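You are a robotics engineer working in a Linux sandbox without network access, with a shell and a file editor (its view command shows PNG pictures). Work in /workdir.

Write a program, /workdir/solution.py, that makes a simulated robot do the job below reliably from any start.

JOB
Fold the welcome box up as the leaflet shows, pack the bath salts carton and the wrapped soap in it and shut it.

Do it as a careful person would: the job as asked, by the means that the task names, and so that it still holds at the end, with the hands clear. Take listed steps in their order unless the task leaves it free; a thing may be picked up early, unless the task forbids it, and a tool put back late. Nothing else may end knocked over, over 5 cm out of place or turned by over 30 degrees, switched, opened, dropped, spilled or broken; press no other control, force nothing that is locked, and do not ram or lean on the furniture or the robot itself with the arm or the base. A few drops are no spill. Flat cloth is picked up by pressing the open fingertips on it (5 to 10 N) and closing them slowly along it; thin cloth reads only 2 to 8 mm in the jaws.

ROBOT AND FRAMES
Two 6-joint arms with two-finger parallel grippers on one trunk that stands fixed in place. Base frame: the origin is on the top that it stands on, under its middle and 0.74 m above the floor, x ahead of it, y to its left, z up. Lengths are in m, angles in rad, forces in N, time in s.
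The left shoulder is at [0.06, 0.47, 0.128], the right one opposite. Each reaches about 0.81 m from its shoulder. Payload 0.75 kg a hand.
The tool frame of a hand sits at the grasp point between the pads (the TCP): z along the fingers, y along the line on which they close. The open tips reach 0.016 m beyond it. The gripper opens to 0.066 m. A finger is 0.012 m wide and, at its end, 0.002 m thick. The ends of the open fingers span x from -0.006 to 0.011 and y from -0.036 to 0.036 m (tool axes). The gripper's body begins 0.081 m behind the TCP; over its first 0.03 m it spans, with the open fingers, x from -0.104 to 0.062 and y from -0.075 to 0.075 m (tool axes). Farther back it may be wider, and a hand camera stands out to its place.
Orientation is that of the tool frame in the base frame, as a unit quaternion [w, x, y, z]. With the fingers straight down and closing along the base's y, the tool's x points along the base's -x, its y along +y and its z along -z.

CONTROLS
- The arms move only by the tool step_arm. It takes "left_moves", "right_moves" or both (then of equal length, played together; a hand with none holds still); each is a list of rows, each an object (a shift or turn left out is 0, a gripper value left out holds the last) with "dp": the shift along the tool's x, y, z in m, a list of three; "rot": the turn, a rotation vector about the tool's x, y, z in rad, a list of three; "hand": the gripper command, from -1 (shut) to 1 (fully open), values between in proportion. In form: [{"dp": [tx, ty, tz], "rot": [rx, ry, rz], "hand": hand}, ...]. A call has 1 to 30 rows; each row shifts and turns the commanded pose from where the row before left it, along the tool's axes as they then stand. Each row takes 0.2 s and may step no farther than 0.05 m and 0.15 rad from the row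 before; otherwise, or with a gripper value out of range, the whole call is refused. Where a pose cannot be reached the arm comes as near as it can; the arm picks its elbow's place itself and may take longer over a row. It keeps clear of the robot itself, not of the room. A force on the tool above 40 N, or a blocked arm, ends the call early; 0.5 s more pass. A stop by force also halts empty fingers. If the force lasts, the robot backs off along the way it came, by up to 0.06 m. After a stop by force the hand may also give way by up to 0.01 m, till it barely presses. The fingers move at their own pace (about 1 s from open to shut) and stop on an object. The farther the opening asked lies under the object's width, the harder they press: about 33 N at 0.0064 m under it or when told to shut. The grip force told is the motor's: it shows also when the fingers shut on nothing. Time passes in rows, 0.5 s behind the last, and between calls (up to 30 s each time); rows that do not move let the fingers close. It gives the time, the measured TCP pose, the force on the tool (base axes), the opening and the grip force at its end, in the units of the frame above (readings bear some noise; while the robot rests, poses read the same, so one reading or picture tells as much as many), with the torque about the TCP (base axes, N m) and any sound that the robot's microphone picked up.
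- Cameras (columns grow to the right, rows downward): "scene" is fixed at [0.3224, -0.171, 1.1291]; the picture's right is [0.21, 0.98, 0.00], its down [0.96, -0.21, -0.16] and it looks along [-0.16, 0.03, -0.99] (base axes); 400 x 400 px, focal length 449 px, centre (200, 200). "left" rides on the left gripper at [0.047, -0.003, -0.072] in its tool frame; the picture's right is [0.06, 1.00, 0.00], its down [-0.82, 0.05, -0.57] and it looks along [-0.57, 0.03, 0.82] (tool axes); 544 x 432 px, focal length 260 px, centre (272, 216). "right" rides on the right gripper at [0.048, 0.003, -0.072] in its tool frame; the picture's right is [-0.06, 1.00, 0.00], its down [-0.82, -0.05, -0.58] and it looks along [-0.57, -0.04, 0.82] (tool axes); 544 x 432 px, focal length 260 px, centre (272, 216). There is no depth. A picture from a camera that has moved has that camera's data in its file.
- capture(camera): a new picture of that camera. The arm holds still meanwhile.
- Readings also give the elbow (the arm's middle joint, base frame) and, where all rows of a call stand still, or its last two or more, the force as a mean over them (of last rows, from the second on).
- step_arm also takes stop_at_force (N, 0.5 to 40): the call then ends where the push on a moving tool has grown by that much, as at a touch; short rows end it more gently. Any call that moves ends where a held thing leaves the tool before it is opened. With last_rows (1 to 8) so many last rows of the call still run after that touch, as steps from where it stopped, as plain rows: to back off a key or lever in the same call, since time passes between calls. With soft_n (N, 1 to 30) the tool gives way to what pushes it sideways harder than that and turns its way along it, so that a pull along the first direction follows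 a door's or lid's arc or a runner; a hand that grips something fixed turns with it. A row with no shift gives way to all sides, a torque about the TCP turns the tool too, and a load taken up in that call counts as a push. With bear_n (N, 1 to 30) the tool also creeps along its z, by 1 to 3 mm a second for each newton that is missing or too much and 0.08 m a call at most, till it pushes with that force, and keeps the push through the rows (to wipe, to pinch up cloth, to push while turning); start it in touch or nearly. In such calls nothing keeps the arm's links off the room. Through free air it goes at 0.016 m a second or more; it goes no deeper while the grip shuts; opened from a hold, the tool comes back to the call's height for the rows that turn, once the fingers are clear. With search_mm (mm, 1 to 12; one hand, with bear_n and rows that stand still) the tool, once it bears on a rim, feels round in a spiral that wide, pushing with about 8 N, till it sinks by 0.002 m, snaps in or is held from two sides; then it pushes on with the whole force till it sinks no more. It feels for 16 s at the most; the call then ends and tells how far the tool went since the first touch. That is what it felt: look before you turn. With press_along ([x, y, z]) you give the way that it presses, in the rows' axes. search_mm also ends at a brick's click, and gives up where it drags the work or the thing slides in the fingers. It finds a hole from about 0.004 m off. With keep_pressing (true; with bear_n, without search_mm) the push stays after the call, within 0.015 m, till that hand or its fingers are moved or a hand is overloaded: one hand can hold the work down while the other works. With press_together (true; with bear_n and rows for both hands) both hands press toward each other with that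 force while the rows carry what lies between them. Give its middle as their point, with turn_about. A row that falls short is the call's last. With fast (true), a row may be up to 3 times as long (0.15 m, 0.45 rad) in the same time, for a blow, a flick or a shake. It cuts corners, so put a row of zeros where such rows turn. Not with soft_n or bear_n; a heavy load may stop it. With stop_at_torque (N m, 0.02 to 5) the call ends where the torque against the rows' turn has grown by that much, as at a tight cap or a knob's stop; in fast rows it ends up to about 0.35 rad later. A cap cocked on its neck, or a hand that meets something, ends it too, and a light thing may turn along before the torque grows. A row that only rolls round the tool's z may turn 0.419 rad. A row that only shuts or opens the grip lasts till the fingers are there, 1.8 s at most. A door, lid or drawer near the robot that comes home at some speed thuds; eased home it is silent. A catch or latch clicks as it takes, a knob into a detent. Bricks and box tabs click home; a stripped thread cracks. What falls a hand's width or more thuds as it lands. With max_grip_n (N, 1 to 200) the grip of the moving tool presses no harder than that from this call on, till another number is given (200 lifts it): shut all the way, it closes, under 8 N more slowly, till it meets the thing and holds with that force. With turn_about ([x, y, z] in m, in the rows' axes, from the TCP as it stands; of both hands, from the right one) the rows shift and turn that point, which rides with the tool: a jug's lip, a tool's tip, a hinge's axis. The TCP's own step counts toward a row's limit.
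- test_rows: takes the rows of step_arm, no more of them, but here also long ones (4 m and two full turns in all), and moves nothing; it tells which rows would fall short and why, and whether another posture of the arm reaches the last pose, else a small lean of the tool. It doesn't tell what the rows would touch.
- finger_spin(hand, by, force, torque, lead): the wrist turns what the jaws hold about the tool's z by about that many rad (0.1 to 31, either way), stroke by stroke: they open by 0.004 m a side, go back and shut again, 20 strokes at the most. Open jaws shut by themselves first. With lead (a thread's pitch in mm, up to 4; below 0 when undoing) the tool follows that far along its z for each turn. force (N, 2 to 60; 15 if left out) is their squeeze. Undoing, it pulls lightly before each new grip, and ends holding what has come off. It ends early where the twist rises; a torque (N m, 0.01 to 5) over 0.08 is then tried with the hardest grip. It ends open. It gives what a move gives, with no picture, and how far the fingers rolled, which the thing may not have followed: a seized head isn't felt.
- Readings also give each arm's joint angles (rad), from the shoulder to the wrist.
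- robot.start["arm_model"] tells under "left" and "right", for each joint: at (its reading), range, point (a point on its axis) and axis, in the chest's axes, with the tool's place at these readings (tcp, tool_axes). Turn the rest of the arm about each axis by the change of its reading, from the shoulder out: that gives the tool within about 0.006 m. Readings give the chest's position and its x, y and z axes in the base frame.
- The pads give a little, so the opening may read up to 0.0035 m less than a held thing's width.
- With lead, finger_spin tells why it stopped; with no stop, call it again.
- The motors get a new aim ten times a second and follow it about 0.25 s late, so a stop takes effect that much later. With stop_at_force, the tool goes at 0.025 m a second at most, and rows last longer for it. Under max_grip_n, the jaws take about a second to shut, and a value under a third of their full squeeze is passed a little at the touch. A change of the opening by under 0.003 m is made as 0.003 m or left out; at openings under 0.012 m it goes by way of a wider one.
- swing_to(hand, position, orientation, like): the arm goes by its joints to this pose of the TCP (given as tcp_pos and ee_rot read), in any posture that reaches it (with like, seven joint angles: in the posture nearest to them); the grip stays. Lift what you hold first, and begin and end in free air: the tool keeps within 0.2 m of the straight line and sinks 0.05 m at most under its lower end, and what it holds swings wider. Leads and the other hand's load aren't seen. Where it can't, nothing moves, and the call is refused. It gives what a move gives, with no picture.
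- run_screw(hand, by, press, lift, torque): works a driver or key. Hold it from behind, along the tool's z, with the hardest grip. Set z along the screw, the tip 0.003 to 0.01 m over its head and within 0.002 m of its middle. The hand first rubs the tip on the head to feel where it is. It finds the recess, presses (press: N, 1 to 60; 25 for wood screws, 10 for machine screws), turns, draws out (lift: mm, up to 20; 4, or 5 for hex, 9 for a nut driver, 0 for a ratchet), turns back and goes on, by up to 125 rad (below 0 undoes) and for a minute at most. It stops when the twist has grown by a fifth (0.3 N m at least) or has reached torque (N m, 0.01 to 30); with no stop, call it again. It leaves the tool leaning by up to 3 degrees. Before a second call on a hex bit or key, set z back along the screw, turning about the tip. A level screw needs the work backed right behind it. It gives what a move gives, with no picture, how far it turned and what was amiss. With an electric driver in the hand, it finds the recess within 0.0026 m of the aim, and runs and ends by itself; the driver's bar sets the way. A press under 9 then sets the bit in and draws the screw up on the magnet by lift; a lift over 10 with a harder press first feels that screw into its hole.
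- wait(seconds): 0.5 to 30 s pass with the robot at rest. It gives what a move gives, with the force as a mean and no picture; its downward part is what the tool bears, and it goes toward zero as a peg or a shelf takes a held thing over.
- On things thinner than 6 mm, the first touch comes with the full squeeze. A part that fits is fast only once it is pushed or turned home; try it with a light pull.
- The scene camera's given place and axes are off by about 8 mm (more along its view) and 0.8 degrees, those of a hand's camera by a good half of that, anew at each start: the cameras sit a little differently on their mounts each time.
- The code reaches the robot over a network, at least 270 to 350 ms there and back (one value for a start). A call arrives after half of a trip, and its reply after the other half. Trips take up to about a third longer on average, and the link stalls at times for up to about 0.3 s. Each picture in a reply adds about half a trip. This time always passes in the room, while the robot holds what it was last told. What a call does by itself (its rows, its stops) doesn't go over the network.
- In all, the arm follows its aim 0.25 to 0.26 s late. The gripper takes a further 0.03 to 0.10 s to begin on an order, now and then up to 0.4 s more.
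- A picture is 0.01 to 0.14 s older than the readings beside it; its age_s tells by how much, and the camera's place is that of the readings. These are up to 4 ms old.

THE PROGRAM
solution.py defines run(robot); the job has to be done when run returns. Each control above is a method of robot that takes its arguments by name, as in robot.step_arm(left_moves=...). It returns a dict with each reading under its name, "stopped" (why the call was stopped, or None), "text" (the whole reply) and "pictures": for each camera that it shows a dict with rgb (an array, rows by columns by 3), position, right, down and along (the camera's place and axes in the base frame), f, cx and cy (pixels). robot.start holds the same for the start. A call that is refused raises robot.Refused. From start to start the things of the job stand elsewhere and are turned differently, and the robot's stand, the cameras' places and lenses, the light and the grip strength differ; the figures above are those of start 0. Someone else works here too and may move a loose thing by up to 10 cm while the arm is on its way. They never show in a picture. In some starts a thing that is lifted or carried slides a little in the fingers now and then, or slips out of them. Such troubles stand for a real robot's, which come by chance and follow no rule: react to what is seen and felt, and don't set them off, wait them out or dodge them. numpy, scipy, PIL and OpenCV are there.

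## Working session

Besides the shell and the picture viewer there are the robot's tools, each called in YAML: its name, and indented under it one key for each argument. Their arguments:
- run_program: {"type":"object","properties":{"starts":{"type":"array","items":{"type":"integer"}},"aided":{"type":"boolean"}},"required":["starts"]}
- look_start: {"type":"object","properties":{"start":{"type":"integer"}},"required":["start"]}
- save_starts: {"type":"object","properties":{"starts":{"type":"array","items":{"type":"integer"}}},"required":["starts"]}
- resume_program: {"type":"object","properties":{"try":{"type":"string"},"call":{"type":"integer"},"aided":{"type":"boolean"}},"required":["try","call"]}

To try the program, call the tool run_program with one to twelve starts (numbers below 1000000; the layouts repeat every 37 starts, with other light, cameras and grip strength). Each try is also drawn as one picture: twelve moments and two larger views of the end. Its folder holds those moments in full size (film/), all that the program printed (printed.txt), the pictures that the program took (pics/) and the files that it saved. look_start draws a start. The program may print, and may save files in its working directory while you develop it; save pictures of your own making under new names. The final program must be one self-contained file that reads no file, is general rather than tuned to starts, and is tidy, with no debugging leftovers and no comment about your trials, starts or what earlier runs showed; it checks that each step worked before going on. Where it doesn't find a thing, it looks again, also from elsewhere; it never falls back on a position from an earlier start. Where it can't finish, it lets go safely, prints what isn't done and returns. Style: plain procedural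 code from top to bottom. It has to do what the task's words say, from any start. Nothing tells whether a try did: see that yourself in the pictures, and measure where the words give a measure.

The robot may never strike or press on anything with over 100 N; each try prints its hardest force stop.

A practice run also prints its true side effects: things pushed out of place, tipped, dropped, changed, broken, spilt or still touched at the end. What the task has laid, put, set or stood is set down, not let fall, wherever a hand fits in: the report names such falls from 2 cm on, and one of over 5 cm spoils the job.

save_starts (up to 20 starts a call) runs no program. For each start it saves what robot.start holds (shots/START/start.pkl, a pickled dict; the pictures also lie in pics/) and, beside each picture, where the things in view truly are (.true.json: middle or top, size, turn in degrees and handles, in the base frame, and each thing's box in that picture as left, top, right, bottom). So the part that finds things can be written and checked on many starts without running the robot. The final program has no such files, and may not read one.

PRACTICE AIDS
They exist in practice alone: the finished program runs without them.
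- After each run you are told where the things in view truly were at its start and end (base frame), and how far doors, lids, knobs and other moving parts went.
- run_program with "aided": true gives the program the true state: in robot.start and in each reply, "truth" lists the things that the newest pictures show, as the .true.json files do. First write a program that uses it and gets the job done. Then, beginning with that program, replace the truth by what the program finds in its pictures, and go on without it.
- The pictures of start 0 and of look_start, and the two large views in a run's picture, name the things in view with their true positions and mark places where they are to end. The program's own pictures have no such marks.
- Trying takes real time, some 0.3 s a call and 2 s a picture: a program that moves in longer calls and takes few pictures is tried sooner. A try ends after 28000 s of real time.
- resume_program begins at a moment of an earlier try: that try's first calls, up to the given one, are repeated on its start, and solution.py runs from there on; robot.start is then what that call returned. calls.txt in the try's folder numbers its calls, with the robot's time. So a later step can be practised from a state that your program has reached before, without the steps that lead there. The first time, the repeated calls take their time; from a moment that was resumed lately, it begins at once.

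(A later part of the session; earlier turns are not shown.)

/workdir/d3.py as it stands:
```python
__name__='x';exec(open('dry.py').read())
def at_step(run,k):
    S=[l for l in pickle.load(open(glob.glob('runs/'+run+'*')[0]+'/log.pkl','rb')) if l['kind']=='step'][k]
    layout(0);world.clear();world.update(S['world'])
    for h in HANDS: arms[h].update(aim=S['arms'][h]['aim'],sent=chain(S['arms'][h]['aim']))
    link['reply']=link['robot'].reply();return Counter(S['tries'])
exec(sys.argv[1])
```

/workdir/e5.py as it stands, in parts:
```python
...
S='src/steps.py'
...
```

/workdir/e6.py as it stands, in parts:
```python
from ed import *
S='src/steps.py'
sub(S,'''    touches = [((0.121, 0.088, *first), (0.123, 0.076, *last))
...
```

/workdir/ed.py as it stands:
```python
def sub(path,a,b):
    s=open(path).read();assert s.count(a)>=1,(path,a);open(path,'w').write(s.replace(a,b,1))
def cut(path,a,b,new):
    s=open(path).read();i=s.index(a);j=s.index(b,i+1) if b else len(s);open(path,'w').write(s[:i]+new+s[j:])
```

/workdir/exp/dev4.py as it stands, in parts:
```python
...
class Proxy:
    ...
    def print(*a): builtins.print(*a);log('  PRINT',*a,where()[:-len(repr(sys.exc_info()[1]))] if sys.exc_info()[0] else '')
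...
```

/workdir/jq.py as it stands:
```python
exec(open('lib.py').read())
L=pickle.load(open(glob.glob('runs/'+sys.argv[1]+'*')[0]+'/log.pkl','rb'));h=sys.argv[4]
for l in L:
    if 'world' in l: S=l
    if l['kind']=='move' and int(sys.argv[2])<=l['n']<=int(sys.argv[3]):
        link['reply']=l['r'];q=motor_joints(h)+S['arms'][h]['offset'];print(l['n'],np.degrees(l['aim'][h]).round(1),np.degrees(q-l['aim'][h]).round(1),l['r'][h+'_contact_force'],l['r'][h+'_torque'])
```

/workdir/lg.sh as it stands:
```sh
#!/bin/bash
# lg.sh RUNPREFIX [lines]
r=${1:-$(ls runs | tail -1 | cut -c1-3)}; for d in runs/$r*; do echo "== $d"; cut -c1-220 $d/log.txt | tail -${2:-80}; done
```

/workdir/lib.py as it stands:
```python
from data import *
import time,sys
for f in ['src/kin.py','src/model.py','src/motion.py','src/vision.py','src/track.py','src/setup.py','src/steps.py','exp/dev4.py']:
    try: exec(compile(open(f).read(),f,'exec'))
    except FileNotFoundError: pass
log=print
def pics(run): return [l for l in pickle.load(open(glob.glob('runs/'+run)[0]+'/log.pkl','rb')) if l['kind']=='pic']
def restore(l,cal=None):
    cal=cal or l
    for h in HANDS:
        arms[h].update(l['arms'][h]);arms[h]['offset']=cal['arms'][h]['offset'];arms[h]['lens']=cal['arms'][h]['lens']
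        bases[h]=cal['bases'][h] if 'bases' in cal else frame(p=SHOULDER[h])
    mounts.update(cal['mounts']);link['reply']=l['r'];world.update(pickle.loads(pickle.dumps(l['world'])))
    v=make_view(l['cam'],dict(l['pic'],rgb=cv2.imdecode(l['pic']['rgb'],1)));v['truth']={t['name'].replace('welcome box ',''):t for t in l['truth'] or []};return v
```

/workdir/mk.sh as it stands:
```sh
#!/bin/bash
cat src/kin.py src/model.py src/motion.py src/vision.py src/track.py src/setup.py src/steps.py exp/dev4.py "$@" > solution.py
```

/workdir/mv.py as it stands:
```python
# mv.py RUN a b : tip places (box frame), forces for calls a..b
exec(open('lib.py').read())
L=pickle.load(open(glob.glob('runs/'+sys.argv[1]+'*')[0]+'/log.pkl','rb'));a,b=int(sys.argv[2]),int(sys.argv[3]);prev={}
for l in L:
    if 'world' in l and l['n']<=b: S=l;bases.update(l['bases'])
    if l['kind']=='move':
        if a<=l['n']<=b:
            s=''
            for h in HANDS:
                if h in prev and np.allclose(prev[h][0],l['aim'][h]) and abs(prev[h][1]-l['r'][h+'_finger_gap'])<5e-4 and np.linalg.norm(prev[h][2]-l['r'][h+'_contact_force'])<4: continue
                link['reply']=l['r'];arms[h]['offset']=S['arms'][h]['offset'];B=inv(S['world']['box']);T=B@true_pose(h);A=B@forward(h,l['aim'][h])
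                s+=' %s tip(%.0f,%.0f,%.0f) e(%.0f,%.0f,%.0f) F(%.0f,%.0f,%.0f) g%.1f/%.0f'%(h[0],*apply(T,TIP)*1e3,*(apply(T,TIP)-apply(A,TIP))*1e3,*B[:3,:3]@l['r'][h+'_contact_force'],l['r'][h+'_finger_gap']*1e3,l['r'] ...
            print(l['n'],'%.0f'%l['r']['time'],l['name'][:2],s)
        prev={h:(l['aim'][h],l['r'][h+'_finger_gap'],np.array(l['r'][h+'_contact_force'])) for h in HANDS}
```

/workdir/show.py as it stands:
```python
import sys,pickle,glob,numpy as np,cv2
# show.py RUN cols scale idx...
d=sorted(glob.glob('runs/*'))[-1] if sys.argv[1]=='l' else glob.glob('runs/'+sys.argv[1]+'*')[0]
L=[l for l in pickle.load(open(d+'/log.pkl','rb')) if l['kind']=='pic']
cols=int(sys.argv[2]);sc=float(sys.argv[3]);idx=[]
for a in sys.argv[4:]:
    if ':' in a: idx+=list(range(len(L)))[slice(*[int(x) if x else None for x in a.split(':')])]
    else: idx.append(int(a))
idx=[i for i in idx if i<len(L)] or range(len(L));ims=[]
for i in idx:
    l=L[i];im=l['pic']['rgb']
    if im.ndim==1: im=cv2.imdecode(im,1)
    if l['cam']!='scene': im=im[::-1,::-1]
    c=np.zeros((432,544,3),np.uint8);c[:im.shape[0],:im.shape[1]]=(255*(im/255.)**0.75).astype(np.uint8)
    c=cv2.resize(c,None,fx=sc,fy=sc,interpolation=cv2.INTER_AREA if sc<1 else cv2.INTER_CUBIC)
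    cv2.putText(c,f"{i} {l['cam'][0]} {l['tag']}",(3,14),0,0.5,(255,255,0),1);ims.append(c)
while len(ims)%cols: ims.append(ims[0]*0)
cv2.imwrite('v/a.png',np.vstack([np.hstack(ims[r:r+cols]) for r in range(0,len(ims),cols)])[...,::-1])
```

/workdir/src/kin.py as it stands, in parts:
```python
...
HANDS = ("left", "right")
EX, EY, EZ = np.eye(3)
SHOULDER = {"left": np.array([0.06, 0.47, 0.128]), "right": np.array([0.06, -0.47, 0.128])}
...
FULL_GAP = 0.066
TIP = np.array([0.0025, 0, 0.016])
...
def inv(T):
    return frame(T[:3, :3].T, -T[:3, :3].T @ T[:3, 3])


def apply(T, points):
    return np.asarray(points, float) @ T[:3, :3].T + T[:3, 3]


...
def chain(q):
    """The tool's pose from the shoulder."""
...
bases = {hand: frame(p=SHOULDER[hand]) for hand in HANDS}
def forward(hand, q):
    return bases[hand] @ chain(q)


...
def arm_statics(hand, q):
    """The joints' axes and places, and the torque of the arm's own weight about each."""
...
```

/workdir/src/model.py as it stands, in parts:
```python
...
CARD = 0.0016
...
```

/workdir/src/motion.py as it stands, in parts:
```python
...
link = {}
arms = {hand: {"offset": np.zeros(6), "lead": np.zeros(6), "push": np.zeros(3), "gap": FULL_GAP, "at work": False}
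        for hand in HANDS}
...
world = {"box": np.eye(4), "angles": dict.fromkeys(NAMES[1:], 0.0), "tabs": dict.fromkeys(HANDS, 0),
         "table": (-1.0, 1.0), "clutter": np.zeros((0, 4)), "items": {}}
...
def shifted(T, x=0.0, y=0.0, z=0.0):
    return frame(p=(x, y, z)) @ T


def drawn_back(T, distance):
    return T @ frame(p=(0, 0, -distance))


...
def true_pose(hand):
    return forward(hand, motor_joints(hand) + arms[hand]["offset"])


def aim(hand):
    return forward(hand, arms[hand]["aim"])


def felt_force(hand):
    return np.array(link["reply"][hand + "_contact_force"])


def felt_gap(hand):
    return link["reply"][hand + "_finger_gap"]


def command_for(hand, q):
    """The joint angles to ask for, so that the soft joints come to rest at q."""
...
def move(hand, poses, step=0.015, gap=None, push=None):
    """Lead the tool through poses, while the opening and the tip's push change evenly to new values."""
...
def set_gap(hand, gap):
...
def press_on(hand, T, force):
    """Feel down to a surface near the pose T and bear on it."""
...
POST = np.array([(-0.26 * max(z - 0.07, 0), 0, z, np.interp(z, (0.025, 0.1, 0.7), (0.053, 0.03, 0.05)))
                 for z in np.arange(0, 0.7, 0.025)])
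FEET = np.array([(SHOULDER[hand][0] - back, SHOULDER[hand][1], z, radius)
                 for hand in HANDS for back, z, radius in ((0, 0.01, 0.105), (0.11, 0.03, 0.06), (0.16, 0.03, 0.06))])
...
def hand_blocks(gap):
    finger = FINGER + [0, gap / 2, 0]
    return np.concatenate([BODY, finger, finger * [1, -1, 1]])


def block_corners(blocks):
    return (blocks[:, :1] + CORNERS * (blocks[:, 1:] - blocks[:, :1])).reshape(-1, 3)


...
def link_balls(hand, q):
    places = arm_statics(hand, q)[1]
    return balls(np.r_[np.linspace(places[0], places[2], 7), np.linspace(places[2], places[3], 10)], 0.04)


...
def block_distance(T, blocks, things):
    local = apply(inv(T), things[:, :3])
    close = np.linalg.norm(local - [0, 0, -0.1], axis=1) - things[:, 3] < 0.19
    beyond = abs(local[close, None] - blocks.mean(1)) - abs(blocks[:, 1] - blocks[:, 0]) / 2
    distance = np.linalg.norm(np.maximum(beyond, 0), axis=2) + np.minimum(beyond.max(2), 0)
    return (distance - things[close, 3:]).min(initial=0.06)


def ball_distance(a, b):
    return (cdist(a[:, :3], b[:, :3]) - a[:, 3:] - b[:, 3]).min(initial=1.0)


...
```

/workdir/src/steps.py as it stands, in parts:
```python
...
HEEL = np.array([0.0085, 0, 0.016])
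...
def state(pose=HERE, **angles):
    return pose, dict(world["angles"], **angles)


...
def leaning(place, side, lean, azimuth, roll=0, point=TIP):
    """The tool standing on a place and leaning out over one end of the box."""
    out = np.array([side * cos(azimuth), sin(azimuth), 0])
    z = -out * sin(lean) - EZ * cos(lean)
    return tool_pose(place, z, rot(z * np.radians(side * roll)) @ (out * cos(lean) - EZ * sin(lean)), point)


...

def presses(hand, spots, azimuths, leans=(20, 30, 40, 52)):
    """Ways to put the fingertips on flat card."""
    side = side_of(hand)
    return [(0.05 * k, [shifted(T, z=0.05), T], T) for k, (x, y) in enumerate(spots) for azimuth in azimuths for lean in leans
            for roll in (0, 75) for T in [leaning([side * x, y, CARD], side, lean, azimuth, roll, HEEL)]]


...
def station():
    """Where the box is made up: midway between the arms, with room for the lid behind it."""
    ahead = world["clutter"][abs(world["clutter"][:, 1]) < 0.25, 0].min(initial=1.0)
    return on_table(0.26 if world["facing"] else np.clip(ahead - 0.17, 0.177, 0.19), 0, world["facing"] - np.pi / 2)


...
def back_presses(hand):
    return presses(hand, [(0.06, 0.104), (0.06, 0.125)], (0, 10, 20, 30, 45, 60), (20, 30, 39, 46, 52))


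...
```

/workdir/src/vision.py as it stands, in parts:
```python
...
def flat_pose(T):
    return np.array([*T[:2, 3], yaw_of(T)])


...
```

resume_program:
  try: "074_start187"
  call: 186
  aided: true

```text
start 187: the program ran to its end; ended at 304 s after 4 calls; force stops 0; side effects: hk gift front is still touched; hk gift lid is still touched; hk gift left dust is still touched; hk gift does not stay where it was left; picture: runs/075_start187/film.png
truly, at the start (base frame, m): welcome box middle [0.056, -0.204, 0.001], turned -58.0 degrees; bath salts carton middle [0.2, 0.104, 0.009], turned 129.0 degrees; welcome box inside top [0.059, -0.202, 0.002], turned -58.0 degrees; wrapped soap middle [0.361, 0.076, 0.009], turned 6.0 degrees; leaflet middle [0.495, -0.205, 0.133], turned -102.0 degrees; guest shampoo miniature middle [0.44, 0.25, 0.028], turned 171.0 degrees; welcome box right inner wall middle [0.149, -0.353, 0.001], turned to 0.0 degrees (shut 90.0, open 0.0); welcome box right back ear middle [0.184, -0.252, 0.001], turned to 0.0 degrees (shut 90.0, open 0.0); welcome box right wall top middle [0.133, -0.327, 0.001], turned to 0.0 degrees (shut 90.0, open 0.0); welcome box right lid wing middle [0.252, -0.198, 0.001], turned to 0.0 degrees (shut 90.0, open 0.0); welcome box right outer wall middle [0.117, -0.301, 0.001], turned to -0.0 degrees (shut 90.0, open 0.0); welcome box right front ear middle [0.043, -0.34, 0.001], turned to -0.0 degrees (shut 90.0, open 0.0); welcome box lid middle [0.198, -0.115, 0.001], turned to -0.0 degrees (shut 90.0, open 0.0)
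truly, at the end (base frame, m): welcome box middle [0.142, -0.162, 0.087], turned -117.0 degrees; bath salts carton middle [0.322, 0.225, 0.009], turned 128.0 degrees; welcome box inside top [0.142, -0.161, 0.083], turned -117.0 degrees; welcome box front wall middle [0.142, -0.196, 0.162], turned to -21.0 degrees (shut 90.0, open 0.0); welcome box left lid wing middle [0.278, -0.105, 0.071], turned to -5.1 degrees (shut 90.0, open 0.0); welcome box left back ear middle [0.204, -0.06, 0.079], turned to 0.2 degrees (shut 90.0, open 0.0); welcome box right front ear middle [0.097, -0.286, 0.121], turned to 0.0 degrees (shut 90.0, open 0.0); welcome box lid middle [0.236, -0.187, 0.036], turned to -9.7 degrees (shut 90.0, open 0.0); welcome box left outer wall middle [0.19, -0.067, 0.129], turned to 0.6 degrees (shut 90.0, open 0.0); welcome box back wall middle [0.161, -0.15, 0.039], turned to 111.8 degrees (shut 90.0, open 0.0); welcome box left wall top middle [0.203, -0.042, 0.14], turned to -0.0 degrees (shut 90.0, open 0.0); welcome box right outer wall middle [0.08, -0.244, 0.053], turned to -43.8 degrees (shut 90.0, open 0.0); welcome box left inner wall middle [0.216, -0.017, 0.152], turned to 0.0 degrees (shut 90.0, open 0.0); welcome box left front ear middle [0.187, -0.106, 0.201], turned to -0.0 degrees (shut 90.0, open 0.0); welcome box tuck flap middle [0.308, -0.22, 0.029], turned to 0.0 degrees (shut 90.0, open 0.0); welcome box right inner wall middle [0.023, -0.266, 0.049], turned to -1.4 degrees (shut 90.0, open 0.0)
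truly, parts that move: welcome box right inner wall turns from 90 (shut) to 0 (open) degrees: 0 at the start, -1.4 to 0 on the way, -1.4 at the end; welcome box right back ear turns from 90 (shut) to 0 (open) degrees: 0 at the start, 0 to 0.3 on the way, 0.2 at the end; welcome box right wall top turns from 90 (shut) to 0 (open) degrees: 0 at the start, -1.4 to 0 on the way, -1.4 at the end; welcome box right lid wing turns from 90 (shut) to 0 (open) degrees: 0 at the start, 0 to 0.2 on the way, 0.2 at the end; welcome box right outer wall turns from 90 (shut) to 0 (open) degrees: -0 at the start, -44 to 0.3 on the way, -43.8 at the end; welcome box right front ear turns from 90 (shut) to 0 (open) degrees: -0 at the start, -0 to -0 on the way, 0 at the end; welcome box lid turns from 90 (shut) to 0 (open) degrees: -0 at the start, -9.8 to 0.4 on the way, -9.7 at the end; welcome box back wall turns from 90 (shut) to 0 (open) degrees: -0 at the start, -0.5 to 118.4 on the way, 111.8 at the end
```

```bash
cd /workdir && ./lg.sh 075; python3 show.py 075_start187 3 1 0 1 2
```

```text
== runs/075_start187
168 F=-21@[ -4.  79. 162.] B=112@[-52.  74.  39.] L=-10@[-57. 156.  36.] T=0@[-63. 236.  29.] fe+=0@[ 97.  84. 121.] o+=-44@[68. 48. 53.] r+=-1@[93. 29. 50.] i+=-1@[115.   9.  49.] fe-=-0@[-104.   75.  201.] be-=0@[-153.
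```

View /workdir/v/a.png

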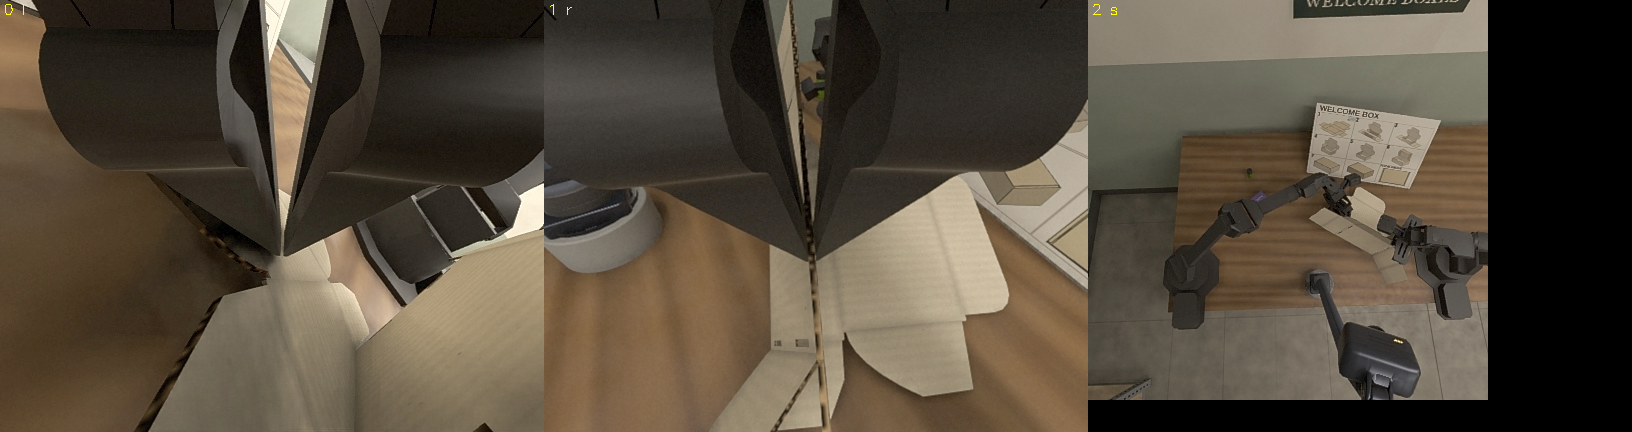

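```bash
cd /workdir; cat > st4.py <<'E'
exec(open('lib.py').read())
import collections
R=collections.defaultdict(list)
for d in sorted(sum([glob.glob('runs/'+a+'*') for a in sys.argv[1:]],[])):
    try: L=pickle.load(open(d+'/log.pkl','rb'))
    except: continue
    on={}
    for l in L:
        if 'world' in l: S=l;bases.update(S['bases'])
        if l['kind']=='step': tag=l['tag']
        if l['kind']!='move' or 'S' not in dir(): continue
        link['reply']=l['r']
        for h in HANDS:
            if l['aim'][h] is None: continue
            arms[h]['offset']=S['arms'][h]['offset'];A=forward(h,l['aim'][h]);t,a=apply(true_pose(h),TIP),apply(A,TIP)
            if t[2]<0.008 and l['r'][h+'_grasp_force']<4 and l['r'][h+'_contact_force'][2]>5 and l['r'][h+'_finger_gap']<0.004:
                on[h]=((tag[:9] if 'wall up' in tag else 'hold'),int(round(np.degrees(np.arccos(-A[2,2])))),'roll' if abs(A[2,1])>0.1 else 'flat'),l['r'][h+'_contact_force'][2]
            elif h in on and a[2]>0.03:
                k,f=on.pop(h);R[k].append((round(np.linalg.norm(t-a)*1e3),d[5:],l['n']))
for k in sorted(R): v=sorted(R[k])[::-1];print(k,len(v),'med',v[len(v)//2][0],v[:2])
E
python3 st4.py 067 068 069 071 074
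```

```text
('back wall', 30, 'roll') 16 med 1 [(2, '071_start130', 156), (2, '071_start126', 142)]
('back wall', 39, 'roll') 3 med 1 [(2, '074_start165', 189), (1, '074_start178', 211)]
('back wall', 40, 'roll') 28 med 1 [(23, '067_start70', 254), (3, '067_start44', 202)]
('back wall', 46, 'roll') 7 med 32 [(36, '074_start159', 203), (35, '074_start174', 210)]
('front wal', 35, 'flat') 89 med 1 [(3, '071_start148', 97), (3, '071_start148', 76)]
('hold', 20, 'flat') 216 med 1 [(12, '069_start128', 372), (4, '069_start144', 473)]
```

```bash
cd /workdir && cat > rs2.py <<'E'
# rs2.py RUNGLOB call -> exp/state.py with the latest snapshot before that call and the aims at that call
import sys,pickle,glob,zlib,base64
d=glob.glob('runs/'+sys.argv[1]+'*')[0];n=int(sys.argv[2])
for l in pickle.load(open(d+'/log.pkl','rb')):
    if l['n']>n: break
    if l['kind']=='step': S=l
    if l['kind']=='pic': S.update({k:l[k] for k in ('world','arms')})
    if l['kind']=='move' and 'S' in dir():
        for h in l['aim']: S['arms'][h]['aim']=l['aim'][h]
S['n']=n
open('exp/state.py','w').write('\nSTATE=%r\n'%base64.b64encode(zlib.compress(pickle.dumps(S))))
E
cat > exp/h6.py <<'E'

def main(tries):
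    h='left';arms[h].update(push=-9*EZ,gap=0.002);arms[h]['sent']=chain(command_for(h,arms[h]['aim']))
    def err(t): log(t,((apply(true_pose(h),TIP)-apply(aim(h),TIP))*1e3).round(),round(apply(true_pose(h),TIP)[2]*1e3),felt_force(h),felt_gap(h))
    move(h,[shifted(aim(h),z=0.004)],0.002,push=np.zeros(3));err('eased')
    move(h,[shifted(aim(h),z=0.006)],0.002);err('up')
    move(h,[drawn_back(aim(h),0.04)]);err('back')
    set_gap(h,0.008);err('8')
    set_gap(h,0.02);err('20')
    set_gap(h,0.04);err('40')
E
python3 rs2.py 074_start187 184 && ./mk.sh exp/state.py exp/h6.py
```

```text
Traceback (most recent call last):
  File "/workdir/rs2.py", line 7, in <module>
    if l['kind']=='pic': S.update({k:l[k] for k in ('world','arms')})
                         ^
NameError: name 'S' is not defined
```

resume_program:
  try: "074_start187"
  call: 184
  aided: true

```text
start 187: the program ran to its end; ended at 301 s after 4 calls; force stops 0; side effects: hk gift front is still touched; hk gift lid is still touched; hk gift right inner is still touched; picture: runs/076_start187/film.png
truly, at the start (base frame, m): welcome box middle [0.056, -0.204, 0.001], turned -58.0 degrees; bath salts carton middle [0.2, 0.104, 0.009], turned 129.0 degrees; welcome box inside top [0.059, -0.202, 0.002], turned -58.0 degrees; wrapped soap middle [0.361, 0.076, 0.009], turned 6.0 degrees; leaflet middle [0.495, -0.205, 0.133], turned -102.0 degrees; guest shampoo miniature middle [0.44, 0.25, 0.028], turned 171.0 degrees; welcome box right inner wall middle [0.149, -0.353, 0.001], turned to 0.0 degrees (shut 90.0, open 0.0); welcome box right back ear middle [0.184, -0.252, 0.001], turned to 0.0 degrees (shut 90.0, open 0.0); welcome box right wall top middle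 [0.133, -0.327, 0.001], turned to 0.0 degrees (shut 90.0, open 0.0); welcome box right lid wing middle [0.252, -0.198, 0.001], turned to 0.0 degrees (shut 90.0, open 0.0); welcome box right outer wall middle [0.117, -0.301, 0.001], turned to -0.0 degrees (shut 90.0, open 0.0); welcome box right front ear middle [0.043, -0.34, 0.001], turned to -0.0 degrees (shut 90.0, open 0.0); welcome box lid middle [0.198, -0.115, 0.001], turned to -0.0 degrees (shut 90.0, open 0.0)
truly, at the end (base frame, m): welcome box middle [0.128, -0.194, 0.057], turned -117.0 degrees; bath salts carton middle [0.322, 0.225, 0.009], turned 128.0 degrees; welcome box inside top [0.128, -0.194, 0.052], turned -117.0 degrees; wrapped soap middle [0.247, 0.318, 0.009], turned 12.0 degrees; welcome box left lid wing middle [0.268, -0.156, 0.001], turned to 0.8 degrees (shut 90.0, open 0.0); welcome box front wall middle [0.134, -0.198, 0.14], turned to -6.0 degrees (shut 90.0, open 0.0); welcome box left back ear middle [0.195, -0.107, 0.001], turned to 1.0 degrees (shut 90.0, open 0.0); welcome box right front ear middle [0.085, -0.293, 0.139], turned to 0.0 degrees (shut 90.0, open 0.0); welcome box lid middle [0.221, -0.242, 0.001], turned to 0.0 degrees (shut 90.0, open 0.0); welcome box back wall middle [0.147, -0.204, 0.001], turned to 97.2 degrees (shut 90.0, open 0.0); welcome box left outer wall middle [0.181, -0.093, 0.057], turned to 0.2 degrees (shut 90.0, open 0.0); welcome box right outer wall middle [0.073, -0.294, 0.057], turned to -5.6 degrees (shut 90.0, open 0.0); welcome box left inner wall middle [0.209, -0.038, 0.057], turned to 0.0 degrees (shut 90.0, open 0.0); welcome box tuck flap middle [0.292, -0.279, 0.001], turned to 0.0 degrees (shut 90.0, open 0.0); welcome box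 left front ear middle [0.184, -0.102, 0.139], turned to -0.0 degrees (shut 90.0, open 0.0); welcome box right inner wall middle [0.036, -0.343, 0.058], turned to -4.4 degrees (shut 90.0, open 0.0)
truly, parts that move: welcome box right inner wall turns from 90 (shut) to 0 (open) degrees: 0 at the start, -4.4 to 0 on the way, -4.4 at the end; welcome box right back ear turns from 90 (shut) to 0 (open) degrees: 0 at the start, 0 to 0.3 on the way, 0.2 at the end; welcome box right wall top turns from 90 (shut) to 0 (open) degrees: 0 at the start, 0 to 0 on the way, 0 at the end; welcome box right lid wing turns from 90 (shut) to 0 (open) degrees: 0 at the start, 0 to 0.2 on the way, 0.2 at the end; welcome box right outer wall turns from 90 (shut) to 0 (open) degrees: -0 at the start, -6.3 to 0.3 on the way, -5.6 at the end; welcome box right front ear turns from 90 (shut) to 0 (open) degrees: -0 at the start, -0 to -0 on the way, 0 at the end; welcome box lid turns from 90 (shut) to 0 (open) degrees: -0 at the start, -0 to 0.4 on the way, 0 at the end; welcome box back wall turns from 90 (shut) to 0 (open) degrees: -0 at the start, -0.5 to 97.2 on the way, 97.2 at the end
```

```bash
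cd /workdir && ./lg.sh 076
```

```text
== runs/076_start187
168 F=-6@[  2.  73. 140.] B=97@[ 1. 88.  1.] L=0@[ -2. 171.   1.] T=0@[ -4. 251.   1.] fe+=0@[109.  77. 139.] o+=-6@[115.  66.  57.] i+=-4@[177.  57.  58.] fe-=-0@[-106.   71.  139.] be-=1@[-107.   83.    1.] w-=1@[-100.
```

```bash
cd /workdir && sed -i "s/if l\['kind'\]=='pic':/if l['kind']=='pic' and 'S' in dir():/" rs2.py && python3 rs2.py 074_start187 184 && ./mk.sh exp/state.py exp/h6.py && echo ok
```

```text
ok
```

resume_program:
  try: "074_start187"
  call: 184

```text
start 187: the program ran to its end; ended at 307 s after 7 calls; force stops 0; side effects: hk gift front is still touched; hk gift lid is still touched; picture: runs/077_start187/film.png
truly, at the start (base frame, m): welcome box middle [0.056, -0.204, 0.001], turned -58.0 degrees; bath salts carton middle [0.2, 0.104, 0.009], turned 129.0 degrees; welcome box inside top [0.059, -0.202, 0.002], turned -58.0 degrees; wrapped soap middle [0.361, 0.076, 0.009], turned 6.0 degrees; leaflet middle [0.495, -0.205, 0.133], turned -102.0 degrees; guest shampoo miniature middle [0.44, 0.25, 0.028], turned 171.0 degrees; welcome box right inner wall middle [0.149, -0.353, 0.001], turned to 0.0 degrees (shut 90.0, open 0.0); welcome box right back ear middle [0.184, -0.252, 0.001], turned to 0.0 degrees (shut 90.0, open 0.0); welcome box right wall top middle [0.133, -0.327, 0.001], turned to 0.0 degrees (shut 90.0, open 0.0); welcome box right lid wing middle [0.252, -0.198, 0.001], turned to 0.0 degrees (shut 90.0, open 0.0); welcome box right outer wall middle [0.117, -0.301, 0.001], turned to -0.0 degrees (shut 90.0, open 0.0); welcome box right front ear middle [0.043, -0.34, 0.001], turned to -0.0 degrees (shut 90.0, open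 0.0); welcome box lid middle [0.198, -0.115, 0.001], turned to -0.0 degrees (shut 90.0, open 0.0)
truly, at the end (base frame, m): welcome box middle [0.129, -0.184, 0.064], turned -115.0 degrees; bath salts carton middle [0.322, 0.225, 0.009], turned 128.0 degrees; welcome box inside top [0.129, -0.183, 0.06], turned -115.0 degrees; welcome box front wall middle [0.139, -0.196, 0.146], turned to -17.4 degrees (shut 90.0, open 0.0); welcome box left lid wing middle [0.262, -0.131, 0.017], turned to 0.8 degrees (shut 90.0, open 0.0); welcome box right front ear middle [0.094, -0.294, 0.135], turned to 0.0 degrees (shut 90.0, open 0.0); welcome box left back ear middle [0.187, -0.087, 0.019], turned to 1.0 degrees (shut 90.0, open 0.0); welcome box back wall middle [0.144, -0.185, 0.009], turned to 103.6 degrees (shut 90.0, open 0.0); welcome box lid middle [0.219, -0.22, 0.008], turned to 1.5 degrees (shut 90.0, open 0.0); welcome box left outer wall middle [0.177, -0.08, 0.074], turned to 0.0 degrees (shut 90.0, open 0.0); welcome box right outer wall middle [0.077, -0.285, 0.056], turned to -11.8 degrees (shut 90.0, open 0.0); welcome box left front ear middle [0.184, -0.098, 0.154], turned to -0.0 degrees (shut 90.0, open 0.0); welcome box left inner wall middle [0.202, -0.025, 0.079], turned to 0.0 degrees (shut 90.0, open 0.0); welcome box tuck flap middle [0.292, -0.253, 0.008], turned to 0.0 degrees (shut 90.0, open 0.0); welcome box right lid wing middle [0.18, -0.31, 0.001], turned to 4.4 degrees (shut 90.0, open 0.0); welcome box right inner wall middle [0.039, -0.333, 0.054], turned to -1.4 degrees (shut 90.0, open 0.0)
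truly, parts that move: welcome box right inner wall turns from 90 (shut) to 0 (open) degrees: 0 at the start, -4.7 to 0 on the way, -1.4 at the end; welcome box right back ear turns from 90 (shut) to 0 (open) degrees: 0 at the start, 0 to 0 on the way, 0 at the end; welcome box right wall top turns from 90 (shut) to 0 (open) degrees: 0 at the start, 0 to 0 on the way, 0 at the end; welcome box right lid wing turns from 90 (shut) to 0 (open) degrees: 0 at the start, 0 to 4.5 on the way, 4.4 at the end; welcome box right outer wall turns from 90 (shut) to 0 (open) degrees: -0 at the start, -11.8 to -0 on the way, -11.8 at the end; welcome box right front ear turns from 90 (shut) to 0 (open) degrees: -0 at the start, -0 to -0 on the way, 0 at the end; welcome box lid turns from 90 (shut) to 0 (open) degrees: -0 at the start, -4.3 to 1.5 on the way, 1.5 at the end; welcome box left lid wing turns from 90 (shut) to 0 (open) degrees: 0.8 at the start, 0.8 to 0.8 on the way, 0.8 at the end
```

```bash
cd /workdir && ./lg.sh 077
```

```text
== runs/077_start187
186 eased [-2. -1. -1.] 5 [ 0.9 -1.3 -3. ] 0.0022
187 up [-2. -1. -6.] 7 [-0.8  1.  -2.3] 0.0022
188 back [-27.  -7. -17.] 24 [ -0.7 -12.8  -4.3] 0.0014
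189 8 [-29.  -6. -15.] 25 [-2.1 -7.9 -4.5] 0.0079
190 20 [-31.  -6. -15.] 26 [ -1.4 -13.3  -3.4] 0.0194
191 40 [-36.  -8. -11.] 29 [-4.3 -6.9 -3.2] 0.0392
```

```bash
cd /workdir && cat > exp/h6.py <<'E'

def main(tries):
    h='left';arms[h].update(gap=0.002);arms[h]['sent']=chain(command_for(h,arms[h]['aim']))
    for lean,roll,force in [(46,0,14),(52,0,14),(30,75,14),(35,75,14),(40,90,14),(40,45,14),(46,30,14),(46,45,14),(40,-75,14),(40,60,14),(46,75,5),(40,75,14),(46,75,8),(46,75,14)]:
        T=world['box']@leaning([-0.06,0.03,CARD],-1,lean,10,roll,HEEL)
        try:
            move(h,[shifted(aim(h),z=0.01),shifted(T,z=0.03)],0.03);press_on(h,T,force);f=felt_force(h);g=felt_gap(h);z=apply(true_pose(h),TIP)[2]
            move(h,[shifted(T,z=0.02)],push=np.zeros(3))
        except Trouble as e: log(lean,roll,e);continue
        link['robot'].capture(camera='scene');c=D['truth']['left outer wall']['centre'][2]
        log(lean,roll,force,f,g,'z%.1f'%(z*1e3),'card z',c)
        if c>0.004:
            move(h,[shifted(T,z=0.035)]);set_gap(h,FULL_GAP);link['robot'].capture(camera='scene');c=D['truth']['left outer wall']['centre'][2];log(' opened',c)
            if c>0.004: return
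            set_gap(h,0.002)
E
python3 rs2.py 074_start187 175 && ./mk.sh exp/state.py exp/h6.py && echo ok
```

```text
ok
```

resume_program:
  try: "074_start187"
  call: 175
  aided: true

```text
start 187: the program ran to its end; ended at 483 s after 171 calls; force stops 0; side effects: hk gift front is still touched; picture: runs/078_start187/film.png
truly, at the start (base frame, m): welcome box middle [0.056, -0.204, 0.001], turned -58.0 degrees; bath salts carton middle [0.2, 0.104, 0.009], turned 129.0 degrees; welcome box inside top [0.059, -0.202, 0.002], turned -58.0 degrees; wrapped soap middle [0.361, 0.076, 0.009], turned 6.0 degrees; leaflet middle [0.495, -0.205, 0.133], turned -102.0 degrees; guest shampoo miniature middle [0.44, 0.25, 0.028], turned 171.0 degrees; welcome box right inner wall middle [0.149, -0.353, 0.001], turned to 0.0 degrees (shut 90.0, open 0.0); welcome box right back ear middle [0.184, -0.252, 0.001], turned to 0.0 degrees (shut 90.0, open 0.0); welcome box right wall top middle [0.133, -0.327, 0.001], turned to 0.0 degrees (shut 90.0, open 0.0); welcome box right lid wing middle [0.252, -0.198, 0.001], turned to 0.0 degrees (shut 90.0, open 0.0); welcome box right outer wall middle [0.117, -0.301, 0.001], turned to -0.0 degrees (shut 90.0, open 0.0); welcome box right front ear middle [0.043, -0.34, 0.001], turned to -0.0 degrees (shut 90.0, open 0.0); welcome box lid middle [0.198, -0.115, 0.001], turned to -0.0 degrees (shut 90.0, open 0.0)
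truly, at the end (base frame, m): welcome box middle [0.072, -0.166, 0.002], turned -120.0 degrees; bath salts carton middle [0.322, 0.225, 0.009], turned 128.0 degrees; welcome box inside top [0.075, -0.168, 0.003], turned -120.0 degrees; wrapped soap middle [0.247, 0.318, 0.009], turned 12.0 degrees; welcome box front wall middle [0.023, -0.138, 0.03], turned to 89.2 degrees (shut 90.0, open 0.0); welcome box left outer wall middle [0.129, -0.067, 0.001], turned to 0.6 degrees (shut 90.0, open 0.0); welcome box left back ear middle [0.197, -0.113, 0.001], turned to 0.9 degrees (shut 90.0, open 0.0); welcome box right front ear middle [-0.031, -0.231, 0.03], turned to 0.0 degrees (shut 90.0, open 0.0); welcome box back wall middle [0.145, -0.208, 0.002], turned to 0.1 degrees (shut 90.0, open 0.0); welcome box left front ear middle [0.077, -0.044, 0.028], turned to -0.0 degrees (shut 90.0, open 0.0); welcome box right outer wall middle [0.015, -0.265, 0.003], turned to -0.1 degrees (shut 90.0, open 0.0); welcome box left inner wall middle [0.159, -0.014, 0.001], turned to -0.0 degrees (shut 90.0, open 0.0); welcome box left lid wing middle [0.268, -0.165, 0.001], turned to 0.7 degrees (shut 90.0, open 0.0); welcome box right inner wall middle [-0.016, -0.318, 0.003], turned to -0.0 degrees (shut 90.0, open 0.0); welcome box lid middle [0.217, -0.249, 0.002], turned to -0.0 degrees (shut 90.0, open 0.0); welcome box right back ear middle [0.09, -0.301, 0.003], turned to 0.2 degrees (shut 90.0, open 0.0)
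truly, parts that move: welcome box right inner wall turns from 90 (shut) to 0 (open) degrees: 0 at the start, 0 to 0 on the way, -0 at the end; welcome box right back ear turns from 90 (shut) to 0 (open) degrees: 0 at the start, 0 to 0.3 on the way, 0.2 at the end; welcome box right wall top turns from 90 (shut) to 0 (open) degrees: 0 at the start, 0 to 0 on the way, 0 at the end; welcome box right lid wing turns from 90 (shut) to 0 (open) degrees: 0 at the start, 0 to 0.2 on the way, 0.2 at the end; welcome box right outer wall turns from 90 (shut) to 0 (open) degrees: -0 at the start, -0.1 to 0.3 on the way, -0.1 at the end; welcome box right front ear turns from 90 (shut) to 0 (open) degrees: -0 at the start, -0 to -0 on the way, 0 at the end; welcome box lid turns from 90 (shut) to 0 (open) degrees: -0 at the start, -0 to 0.3 on the way, -0 at the end; welcome box back wall turns from 90 (shut) to 0 (open) degrees: -0 at the start, -0.5 to 1.4 on the way, 0.1 at the end
```

```bash
cd /workdir && ./lg.sh 078 40 | grep -v FORCE
```

```text
== runs/078_start187
300 40 60 14 [ 0.6  6.9 32.8] 0.0 z3.6 card z 0.001
313 46 75 5 [ 0.6 10.9 23.4] 0.0 z2.6 card z 0.001
327 40 75 14 [-0.5  9.8 31.7] 0.0 z2.8 card z 0.001
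338 46 75 8 [-1.4  9.3 23.5] 0.0 z2.8 card z 0.001
346 46 75 14 [ 2.5  9.4 31. ] 0.0 z2.6 card z 0.001
```

```bash
cd /workdir && grep -v FORCE runs/078*/log.txt; python3 mv.py 078_start187 301 314 | cut -c1-100
```

```text
187 46 0 14 [ 0.   0.3 25.9] 0.0018 z5.8 card z 0.001
200 52 0 14 [-0.3  0.3 27.6] 0.0018 z6.4 card z 0.001
211 30 75 14 [ 1.1  7.3 35.3] 0.0 z2.3 card z 0.001
226 35 75 14 [-0.2 10.1 35.9] 0.0 z2.2 card z 0.001
239 40 90 14 [-0.8 10.6 34. ] 0.0 z1.6 card z 0.001
251 40 45 14 [ 0.8  6.9 30.5] 0.0 z4.6 card z 0.001
264 46 30 14 [-0.1  0.2 29.6] 0.0 z5.7 card z 0.001
275 46 45 14 [ 0.3  5.5 28.2] 0.0 z5.0 card z 0.001
289 40 -75 14 [ 1.2 11.2 33.2] 0.0 z2.9 card z 0.001
300 40 60 14 [ 0.6  6.9 32.8] 0.0 z3.6 card z 0.001
313 46 75 5 [ 0.6 10.9 23.4] 0.0 z2.6 card z 0.001
327 40 75 14 [-0.5  9.8 31.7] 0.0 z2.8 card z 0.001
338 46 75 8 [-1.4  9.3 23.5] 0.0 z2.8 card z 0.001
346 46 75 14 [ 2.5  9.4 31. ] 0.0 z2.6 card z 0.001
301 435 st  l tip(-57,32,13) e(0,-4,-20) F(4,4,-1) g1.8/0
302 436 st  l tip(-57,34,4) e(1,-1,-8) F(-7,-4,15) g0.0/0
303 437 st  l tip(-57,35,4) e(1,-1,-3) F(-9,-6,18) g0.0/0
304 438 st  l tip(-56,35,3) e(1,-1,-3) F(-9,-6,18) g0.0/0
305 439 st  l tip(-56,35,3) e(2,-1,-2) F(-11,-7,18) g0.0/0
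306 440 st  l tip(-56,35,3) e(2,-0,-1) F(-9,-4,18) g0.0/0
307 442 st  l tip(-56,35,3) e(2,-0,0) F(-10,-5,20) g0.0/0
308 442 st  l tip(-56,35,3) e(2,-0,1) F(-11,-6,20) g0.0/0
309 444 st  l tip(-55,36,3) e(2,0,2) F(-9,-5,20) g0.0/0
310 444 st  l tip(-55,36,3) e(3,0,3) F(-10,-6,21) g0.0/0
311 446 st 
312 447 st  l tip(-58,34,5) e(0,-1,-18) F(1,1,-2) g1.8/0 r tip(48,-55,38) e(3,1,0) F(0,-0,0) g1.4/20
314 449 st  l tip(-56,31,12) e(2,-5,-21) F(-2,-3,1) g1.8/0
```

```bash
cd /workdir && python3 - <<'E'
import re
s=open('st4.py').read()
s=s.replace(",l['r'][h+'_contact_force'][2]\n",",(l['r'][h+'_contact_force'][2],l['r'][h+'_finger_gap']*1e3,*apply(inv(S['world']['box']),t)*1e3,A[2,0]*100,A[2,1]*100)\n").replace("d[5:],l['n']))","d[5:],l['n'],np.round(f,1).tolist()))")
s=s[:s.index('for k in sorted(R)')]+"for k in sorted(R):\n  if k[0]=='back wall' and k[1]>35:\n    for v in sorted(R[k])[::-1][:9]: print(k[1],*v)\n"
open('/tmp/st5.py','w').write(s)
E
cp /tmp/st5.py st5.py; python3 st5.py 067 068 069 071 074; python3 mv.py 067_start70 248 260 | cut -c1-130
```

```text
39 2 074_start165 189 [8.2, 2.0, 53.7, 109.4, 3.8, -16.3, 60.8]
39 1 074_start178 211 [10.2, 0.8, -59.0, 134.2, 3.3, -16.3, -60.8]
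39 1 074_start160 164 [11.1, 0.0, -52.8, 107.8, 3.5, -16.3, -60.8]
40 23 067_start70 254 [8.0, 1.1, -59.3, 136.0, 2.4, -16.6, -62.1]
40 3 067_start44 202 [14.8, 0.9, -56.7, 130.5, 3.4, -16.6, -62.1]
40 2 071_start151 171 [10.7, 1.8, -56.6, 129.5, 3.4, -16.6, -62.1]
40 2 071_start150 197 [8.3, 1.6, -56.6, 129.1, 3.5, -16.6, -62.1]
40 2 071_start146 218 [9.9, 2.0, -58.6, 132.4, 3.3, -16.6, -62.1]
40 2 071_start144 186 [7.8, 1.5, -58.0, 131.1, 4.0, -16.6, -62.1]
40 2 069_start144 196 [10.3, 1.9, -59.6, 129.3, 3.8, -16.6, -62.1]
40 2 069_start128 198 [9.2, 0.4, 53.2, 107.6, 3.6, -16.6, 62.1]
40 2 068_start99 185 [10.3, 0.0, -56.5, 129.6, 3.0, -16.6, -62.1]
46 36 074_start159 203 [11.3, 1.4, -57.2, 129.7, 2.9, -18.6, -69.5]
46 35 074_start174 210 [12.9, 1.2, -57.1, 128.8, 3.3, -18.6, -69.5]
46 34 074_start169 174 [8.7, 1.3, -57.1, 129.1, 2.7, -18.6, -69.5]
46 32 074_start187 185 [9.5, 0.0, -56.8, 129.1, 3.5, -18.6, -69.5]
46 32 074_start180 190 [9.5, 0.5, -56.7, 130.1, 2.7, -18.6, -69.5]
46 32 074_start172 235 [10.3, 1.5, -56.9, 129.7, 2.9, -18.6, -69.5]
46 2 074_start179 195 [8.4, 0.7, -56.2, 129.0, 3.5, -18.6, -69.5]
248 396 st  l tip(-58,128,2) e(-0,-2,-0) F(-3,-1,14) g0.7/0
249 402 st  l tip(-59,136,2) e(-2,6,-0) F(4,3,8) g1.1/0 r tip(50,37,142) e(5,-38,-6) F(9,-27,-7) g10.4/33
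250 403 st  l tip(-59,136,3) e(-2,6,-0) F(-4,-2,2) g1.4/0 r tip(46,75,144) e(1,-1,-4) F(-0,-1,0) g0.0/26
251 405 st  r tip(46,75,144) e(0,-0,0) F(1,1,-1) g32.0/0
252 406 st  l tip(-59,136,3) e(-2,6,0) F(0,0,2) g1.4/0 r tip(44,75,200) e(-1,-0,1) F(-0,0,-2) g32.0/0
253 408 st  l tip(-56,139,28) e(2,8,21) F(0,0,-2) g1.6/0
254 409 st  l tip(-93,149,70) e(-1,10,21) F(5,4,-1) g1.6/0
255 411 st  l tip(-93,149,70) e(-2,9,21) F(4,4,-1) g66.1/0
256 413 sw  l tip(-189,63,147) e(0,1,0) F(4,3,-1) g66.1/0
257 415 sw  l tip(-239,-28,341) e(-0,0,0) F(1,0,-1) g66.1/0
258 416 sw  l tip(-171,-1,214) e(-1,-1,-1) F(-4,-2,-1) g66.1/0
259 418 st  r tip(44,75,203) e(-1,-0,4) F(-1,0,-1) g66.1/0
260 419 sw  r tip(56,74,252) e(-0,-0,-1) F(1,0,-2) g66.1/0
```

```bash
cd /workdir && python3 - <<'E'
from ed import *
sub('src/steps.py','''(0, 10, 20, 30, 45, 60), (20, 30, 39, 46, 52))''','''(0, 10, 20, 30, 45, 60))''')
sub('src/steps.py','''def presses(hand, spots, azimuths, leans=(20, 30, 40, 52)):
    """Ways to put the fingertips on flat card."""''','''def presses(hand, spots, azimuths, leans=(20, 30, 39)):
    """Ways to put the fingertips on flat card; fingers that lean farther can catch in it."""''')
E
./lg.sh 074_start166 100 | head -14 | cut -c1-140; grep -h -m1 -o "right hand out of reach.*" runs/074_start170/*.txt | cut -c1-400; sed -n '88,91p' runs/074_start170/calls.txt | cut -c1-300; python3 jq.py 074_start170 86 91 right; python3 jq.py 074_start179 268 272 left;  python3 mv.py 074_start179 266 272 | cut -c1-130
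```

```text
== runs/074_start166
60 ready [ 0.074 -0.152 -1.677] edge -0.074 {'b': array([ 0.166,  0.085, -1.263]), 'w': array([0.392, 0.045, 0.499])}
60 #0 front wall up t=81 cpu=12 p22
80   look 0.53 (74,-152,-96) err(1,0,-0) F=0/0
80 #1 front wall up t=125 cpu=21 p27
100   look 0.53 (74,-152,-96) err(0,-0,0) F=0/0
100 #2 front wall up t=167 cpu=32 p32
125   look 0.51 (-1,-199,-95) err(0,-1,-1) F=0
125 #3 front wall up t=208 cpu=35 p37
153   look 0.48 (-4,-216,-95) err(-1,-0,-0) F=0 r+=18/-0
153 #4 front wall up t=253 cpu=40 p42
153   PRINT front wall up: no place to take hold of the front wall do_job raise_front edge_place 
158   look 0.48 (-4,-216,-94) err(-1,-0,-0) F=0 r+=18/-0
158 #5 front wall up t=261 cpu=43 p45
right hand out of reach, approached as far as the arm can: row 3 (row 3: the arm would mee']
88 146.0 s capture
89 146.6 s capture
90 148.3 s step_arm
91 149.8 s step_arm
86 [147.4 -29.7 120.6 -21.9 101.5 118.6] [ 0.   0.2  0.2 -0.1  0.1 -0. ] [-0.1, -0.6, -0.3] [0.1, 0.06, 0.0]
87 [103.1 -14.8 146.1 -33.4  69.2 134. ] [-0.  -0.1 -0.1 -0.  -0.1  0.1] [-0.2, 0.1, 3.0] [-0.09, 0.01, -0.06]
90 [103.1  -6.6 149.3 -36.5  59.9 141.2] [-0.1 -2.  -0.7  0.8  2.  -1.8] [0.5, 1.1, 1.1] [-0.11, -0.04, -0.08]
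91 [110.3 -13.8 141.9 -29.8  74.8 137.3] [-0.   0.3  0.2  0.1  0.  -0.3] [-0.2, 0.0, -2.4] [0.09, -0.02, 0.05]
268 [-90.3 -19.1 112.8  12.6  64.4 -30.5] [-0.3  0.3  0.5  0.5 -0.1 -0.5] [0.1, 0.3, -0.2] [0.05, -0.05, 0.0]
269 [-96.4  -7.6 122.6  45.3  45.8 -68.4] [-0.1  0.1 -0.1 -0.2  0.3  0.2] [0.5, -0.1, 0.4] [0.07, 0.01, 0.03]
270 [-102.5    3.8  132.3   78.    27.2 -106.2] [ 0.   0.1 -0.2 -0.5  0.1  0.4] [-0.5, -0.3, 1.7] [-0.03, -0.03, 0.07]
271 [-76.5  15.4 109.   -4.4  33.9  10.2] [ -24.3   -7.    21.6   88.9   -8.2 -122.2] [0.3, 2.7, 1.5] [0.01, -0.02, 0.05]
272 [-105.8   -2.3  134.5   70.    30.6  -99.6] [ 0.6  0.   0.1  0.2 -1.   0.4] [-1.0, -3.3, -1.4] [0.01, 0.05, -0.06]
266 480 st  r tip(120,3,3) e(-0,1,2) F(3,-0,8) g1.4/0
267 481 st  r tip(120,3,3) e(-0,0,1) F(4,-2,15) g1.4/0
268 483 st  l tip(-147,-87,211) e(-1,0,-4) F(-0,0,-0) g2.0/0
269 485 sw  l tip(-95,-59,143) e(-1,-0,-0) F(0,1,0) g2.0/0
270 486 sw  l tip(-65,-117,53) e(0,0,-0) F(0,-0,2) g2.0/0
271 488 st  l tip(-52,-110,36) e(-17,-89,5) F(-3,0,2) g2.0/0
272 489 st  l tip(-85,-128,74) e(1,1,-1) F(3,-1,-1) g2.0/0
```

```bash
cd /workdir && cat > /tmp/t4.py <<'E'
def parts(hand,q,gap=0.002):
    T,b=forward(hand,q),hand_blocks(gap);links=link_balls(hand,q)
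    return {k:(round(block_distance(T,b,v)*1e3),round(ball_distance(links[7:],v)*1e3) if k!='own' else '') for k,v in (('post',POST),('feet',FEET),('own',links[:7]))}
t=at_step('074_start170',2)
q=np.radians([103.0,-8.6,148.6,-35.7,61.9,139.4]);print(parts('right',q));C=apply(forward('right',q),block_corners(hand_blocks(0.002)));r=np.linalg.norm(C[:,:2]-SHOULDER['right'][:2],axis=1);o=np.argsort(r)[:4];print(np.c_[r[o],C[o],o//8])
print(forward('right',q)[:3,3],arm_statics('right',q)[1][3])
t=at_step('074_start179',8);print(flat_pose(world['box']),flat_pose(station()),world['angles']['front'])
for q in np.radians([[-102.5,3.8,132.3,78,27.2,-106.2],[-100.8,8.4,130.6,84.5,25.7,-112]]): print(parts('left',q))
E
python3 d3.py "exec(open('/tmp/t4.py').read())"; grep -h "would mee" runs/0[5-7]*/log.txt | cut -c1-60 | sort | uniq -c | sort -rn | head -3; grep -l "would mee" runs/0[4-7]*/log.txt; grep -h -o "would meet.*" runs/0[0-3]*/*.txt | cut -c1-150 | sort | uniq -c | sort -rn | head -5
```

```text
{'post': (60, 199), 'feet': (40, 138), 'own': (60, '')}
[[ 0.112  0.08  -0.36   0.118  3.   ]
 [ 0.113  0.064 -0.357  0.143  3.   ]
 [ 0.119  0.045 -0.352  0.093  3.   ]
 [ 0.126  0.029 -0.348  0.118  3.   ]]
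[ 0.125 -0.293  0.04 ] [ 0.013 -0.268  0.204]
[ 0.179 -0.017 -1.633] [ 0.19   0.    -1.571] 56.5
{'post': (29, 119), 'feet': (60, 199), 'own': (60, '')}
{'post': (17, 107), 'feet': (60, 199), 'own': (60, '')}
      1 90   PRINT front wall up: out of reach would meet do_job rai
      1 90   ! ['right hand out of reach, approached as far as the a
      1 271   PRINT front: out of reach would meet do_job square_fro
runs/074_start170/log.txt
runs/074_start179/log.txt
      2 would meet the other arm; short by 0.012 m and 0.0 rad)']
      1 would meet the robot's body; short by 0.008 m and 0.0 rad; no clear posture reaches the last pose from here)", 'right hand would fall short': "row 7, 
      1 would meet the other arm; short by 0.021 m and 0.035 rad)']
      1 would meet the other arm; short by 0.019 m and 0.035 rad)']
      1 would meet the other arm; short by 0.009 m and 0.07 rad)']
```

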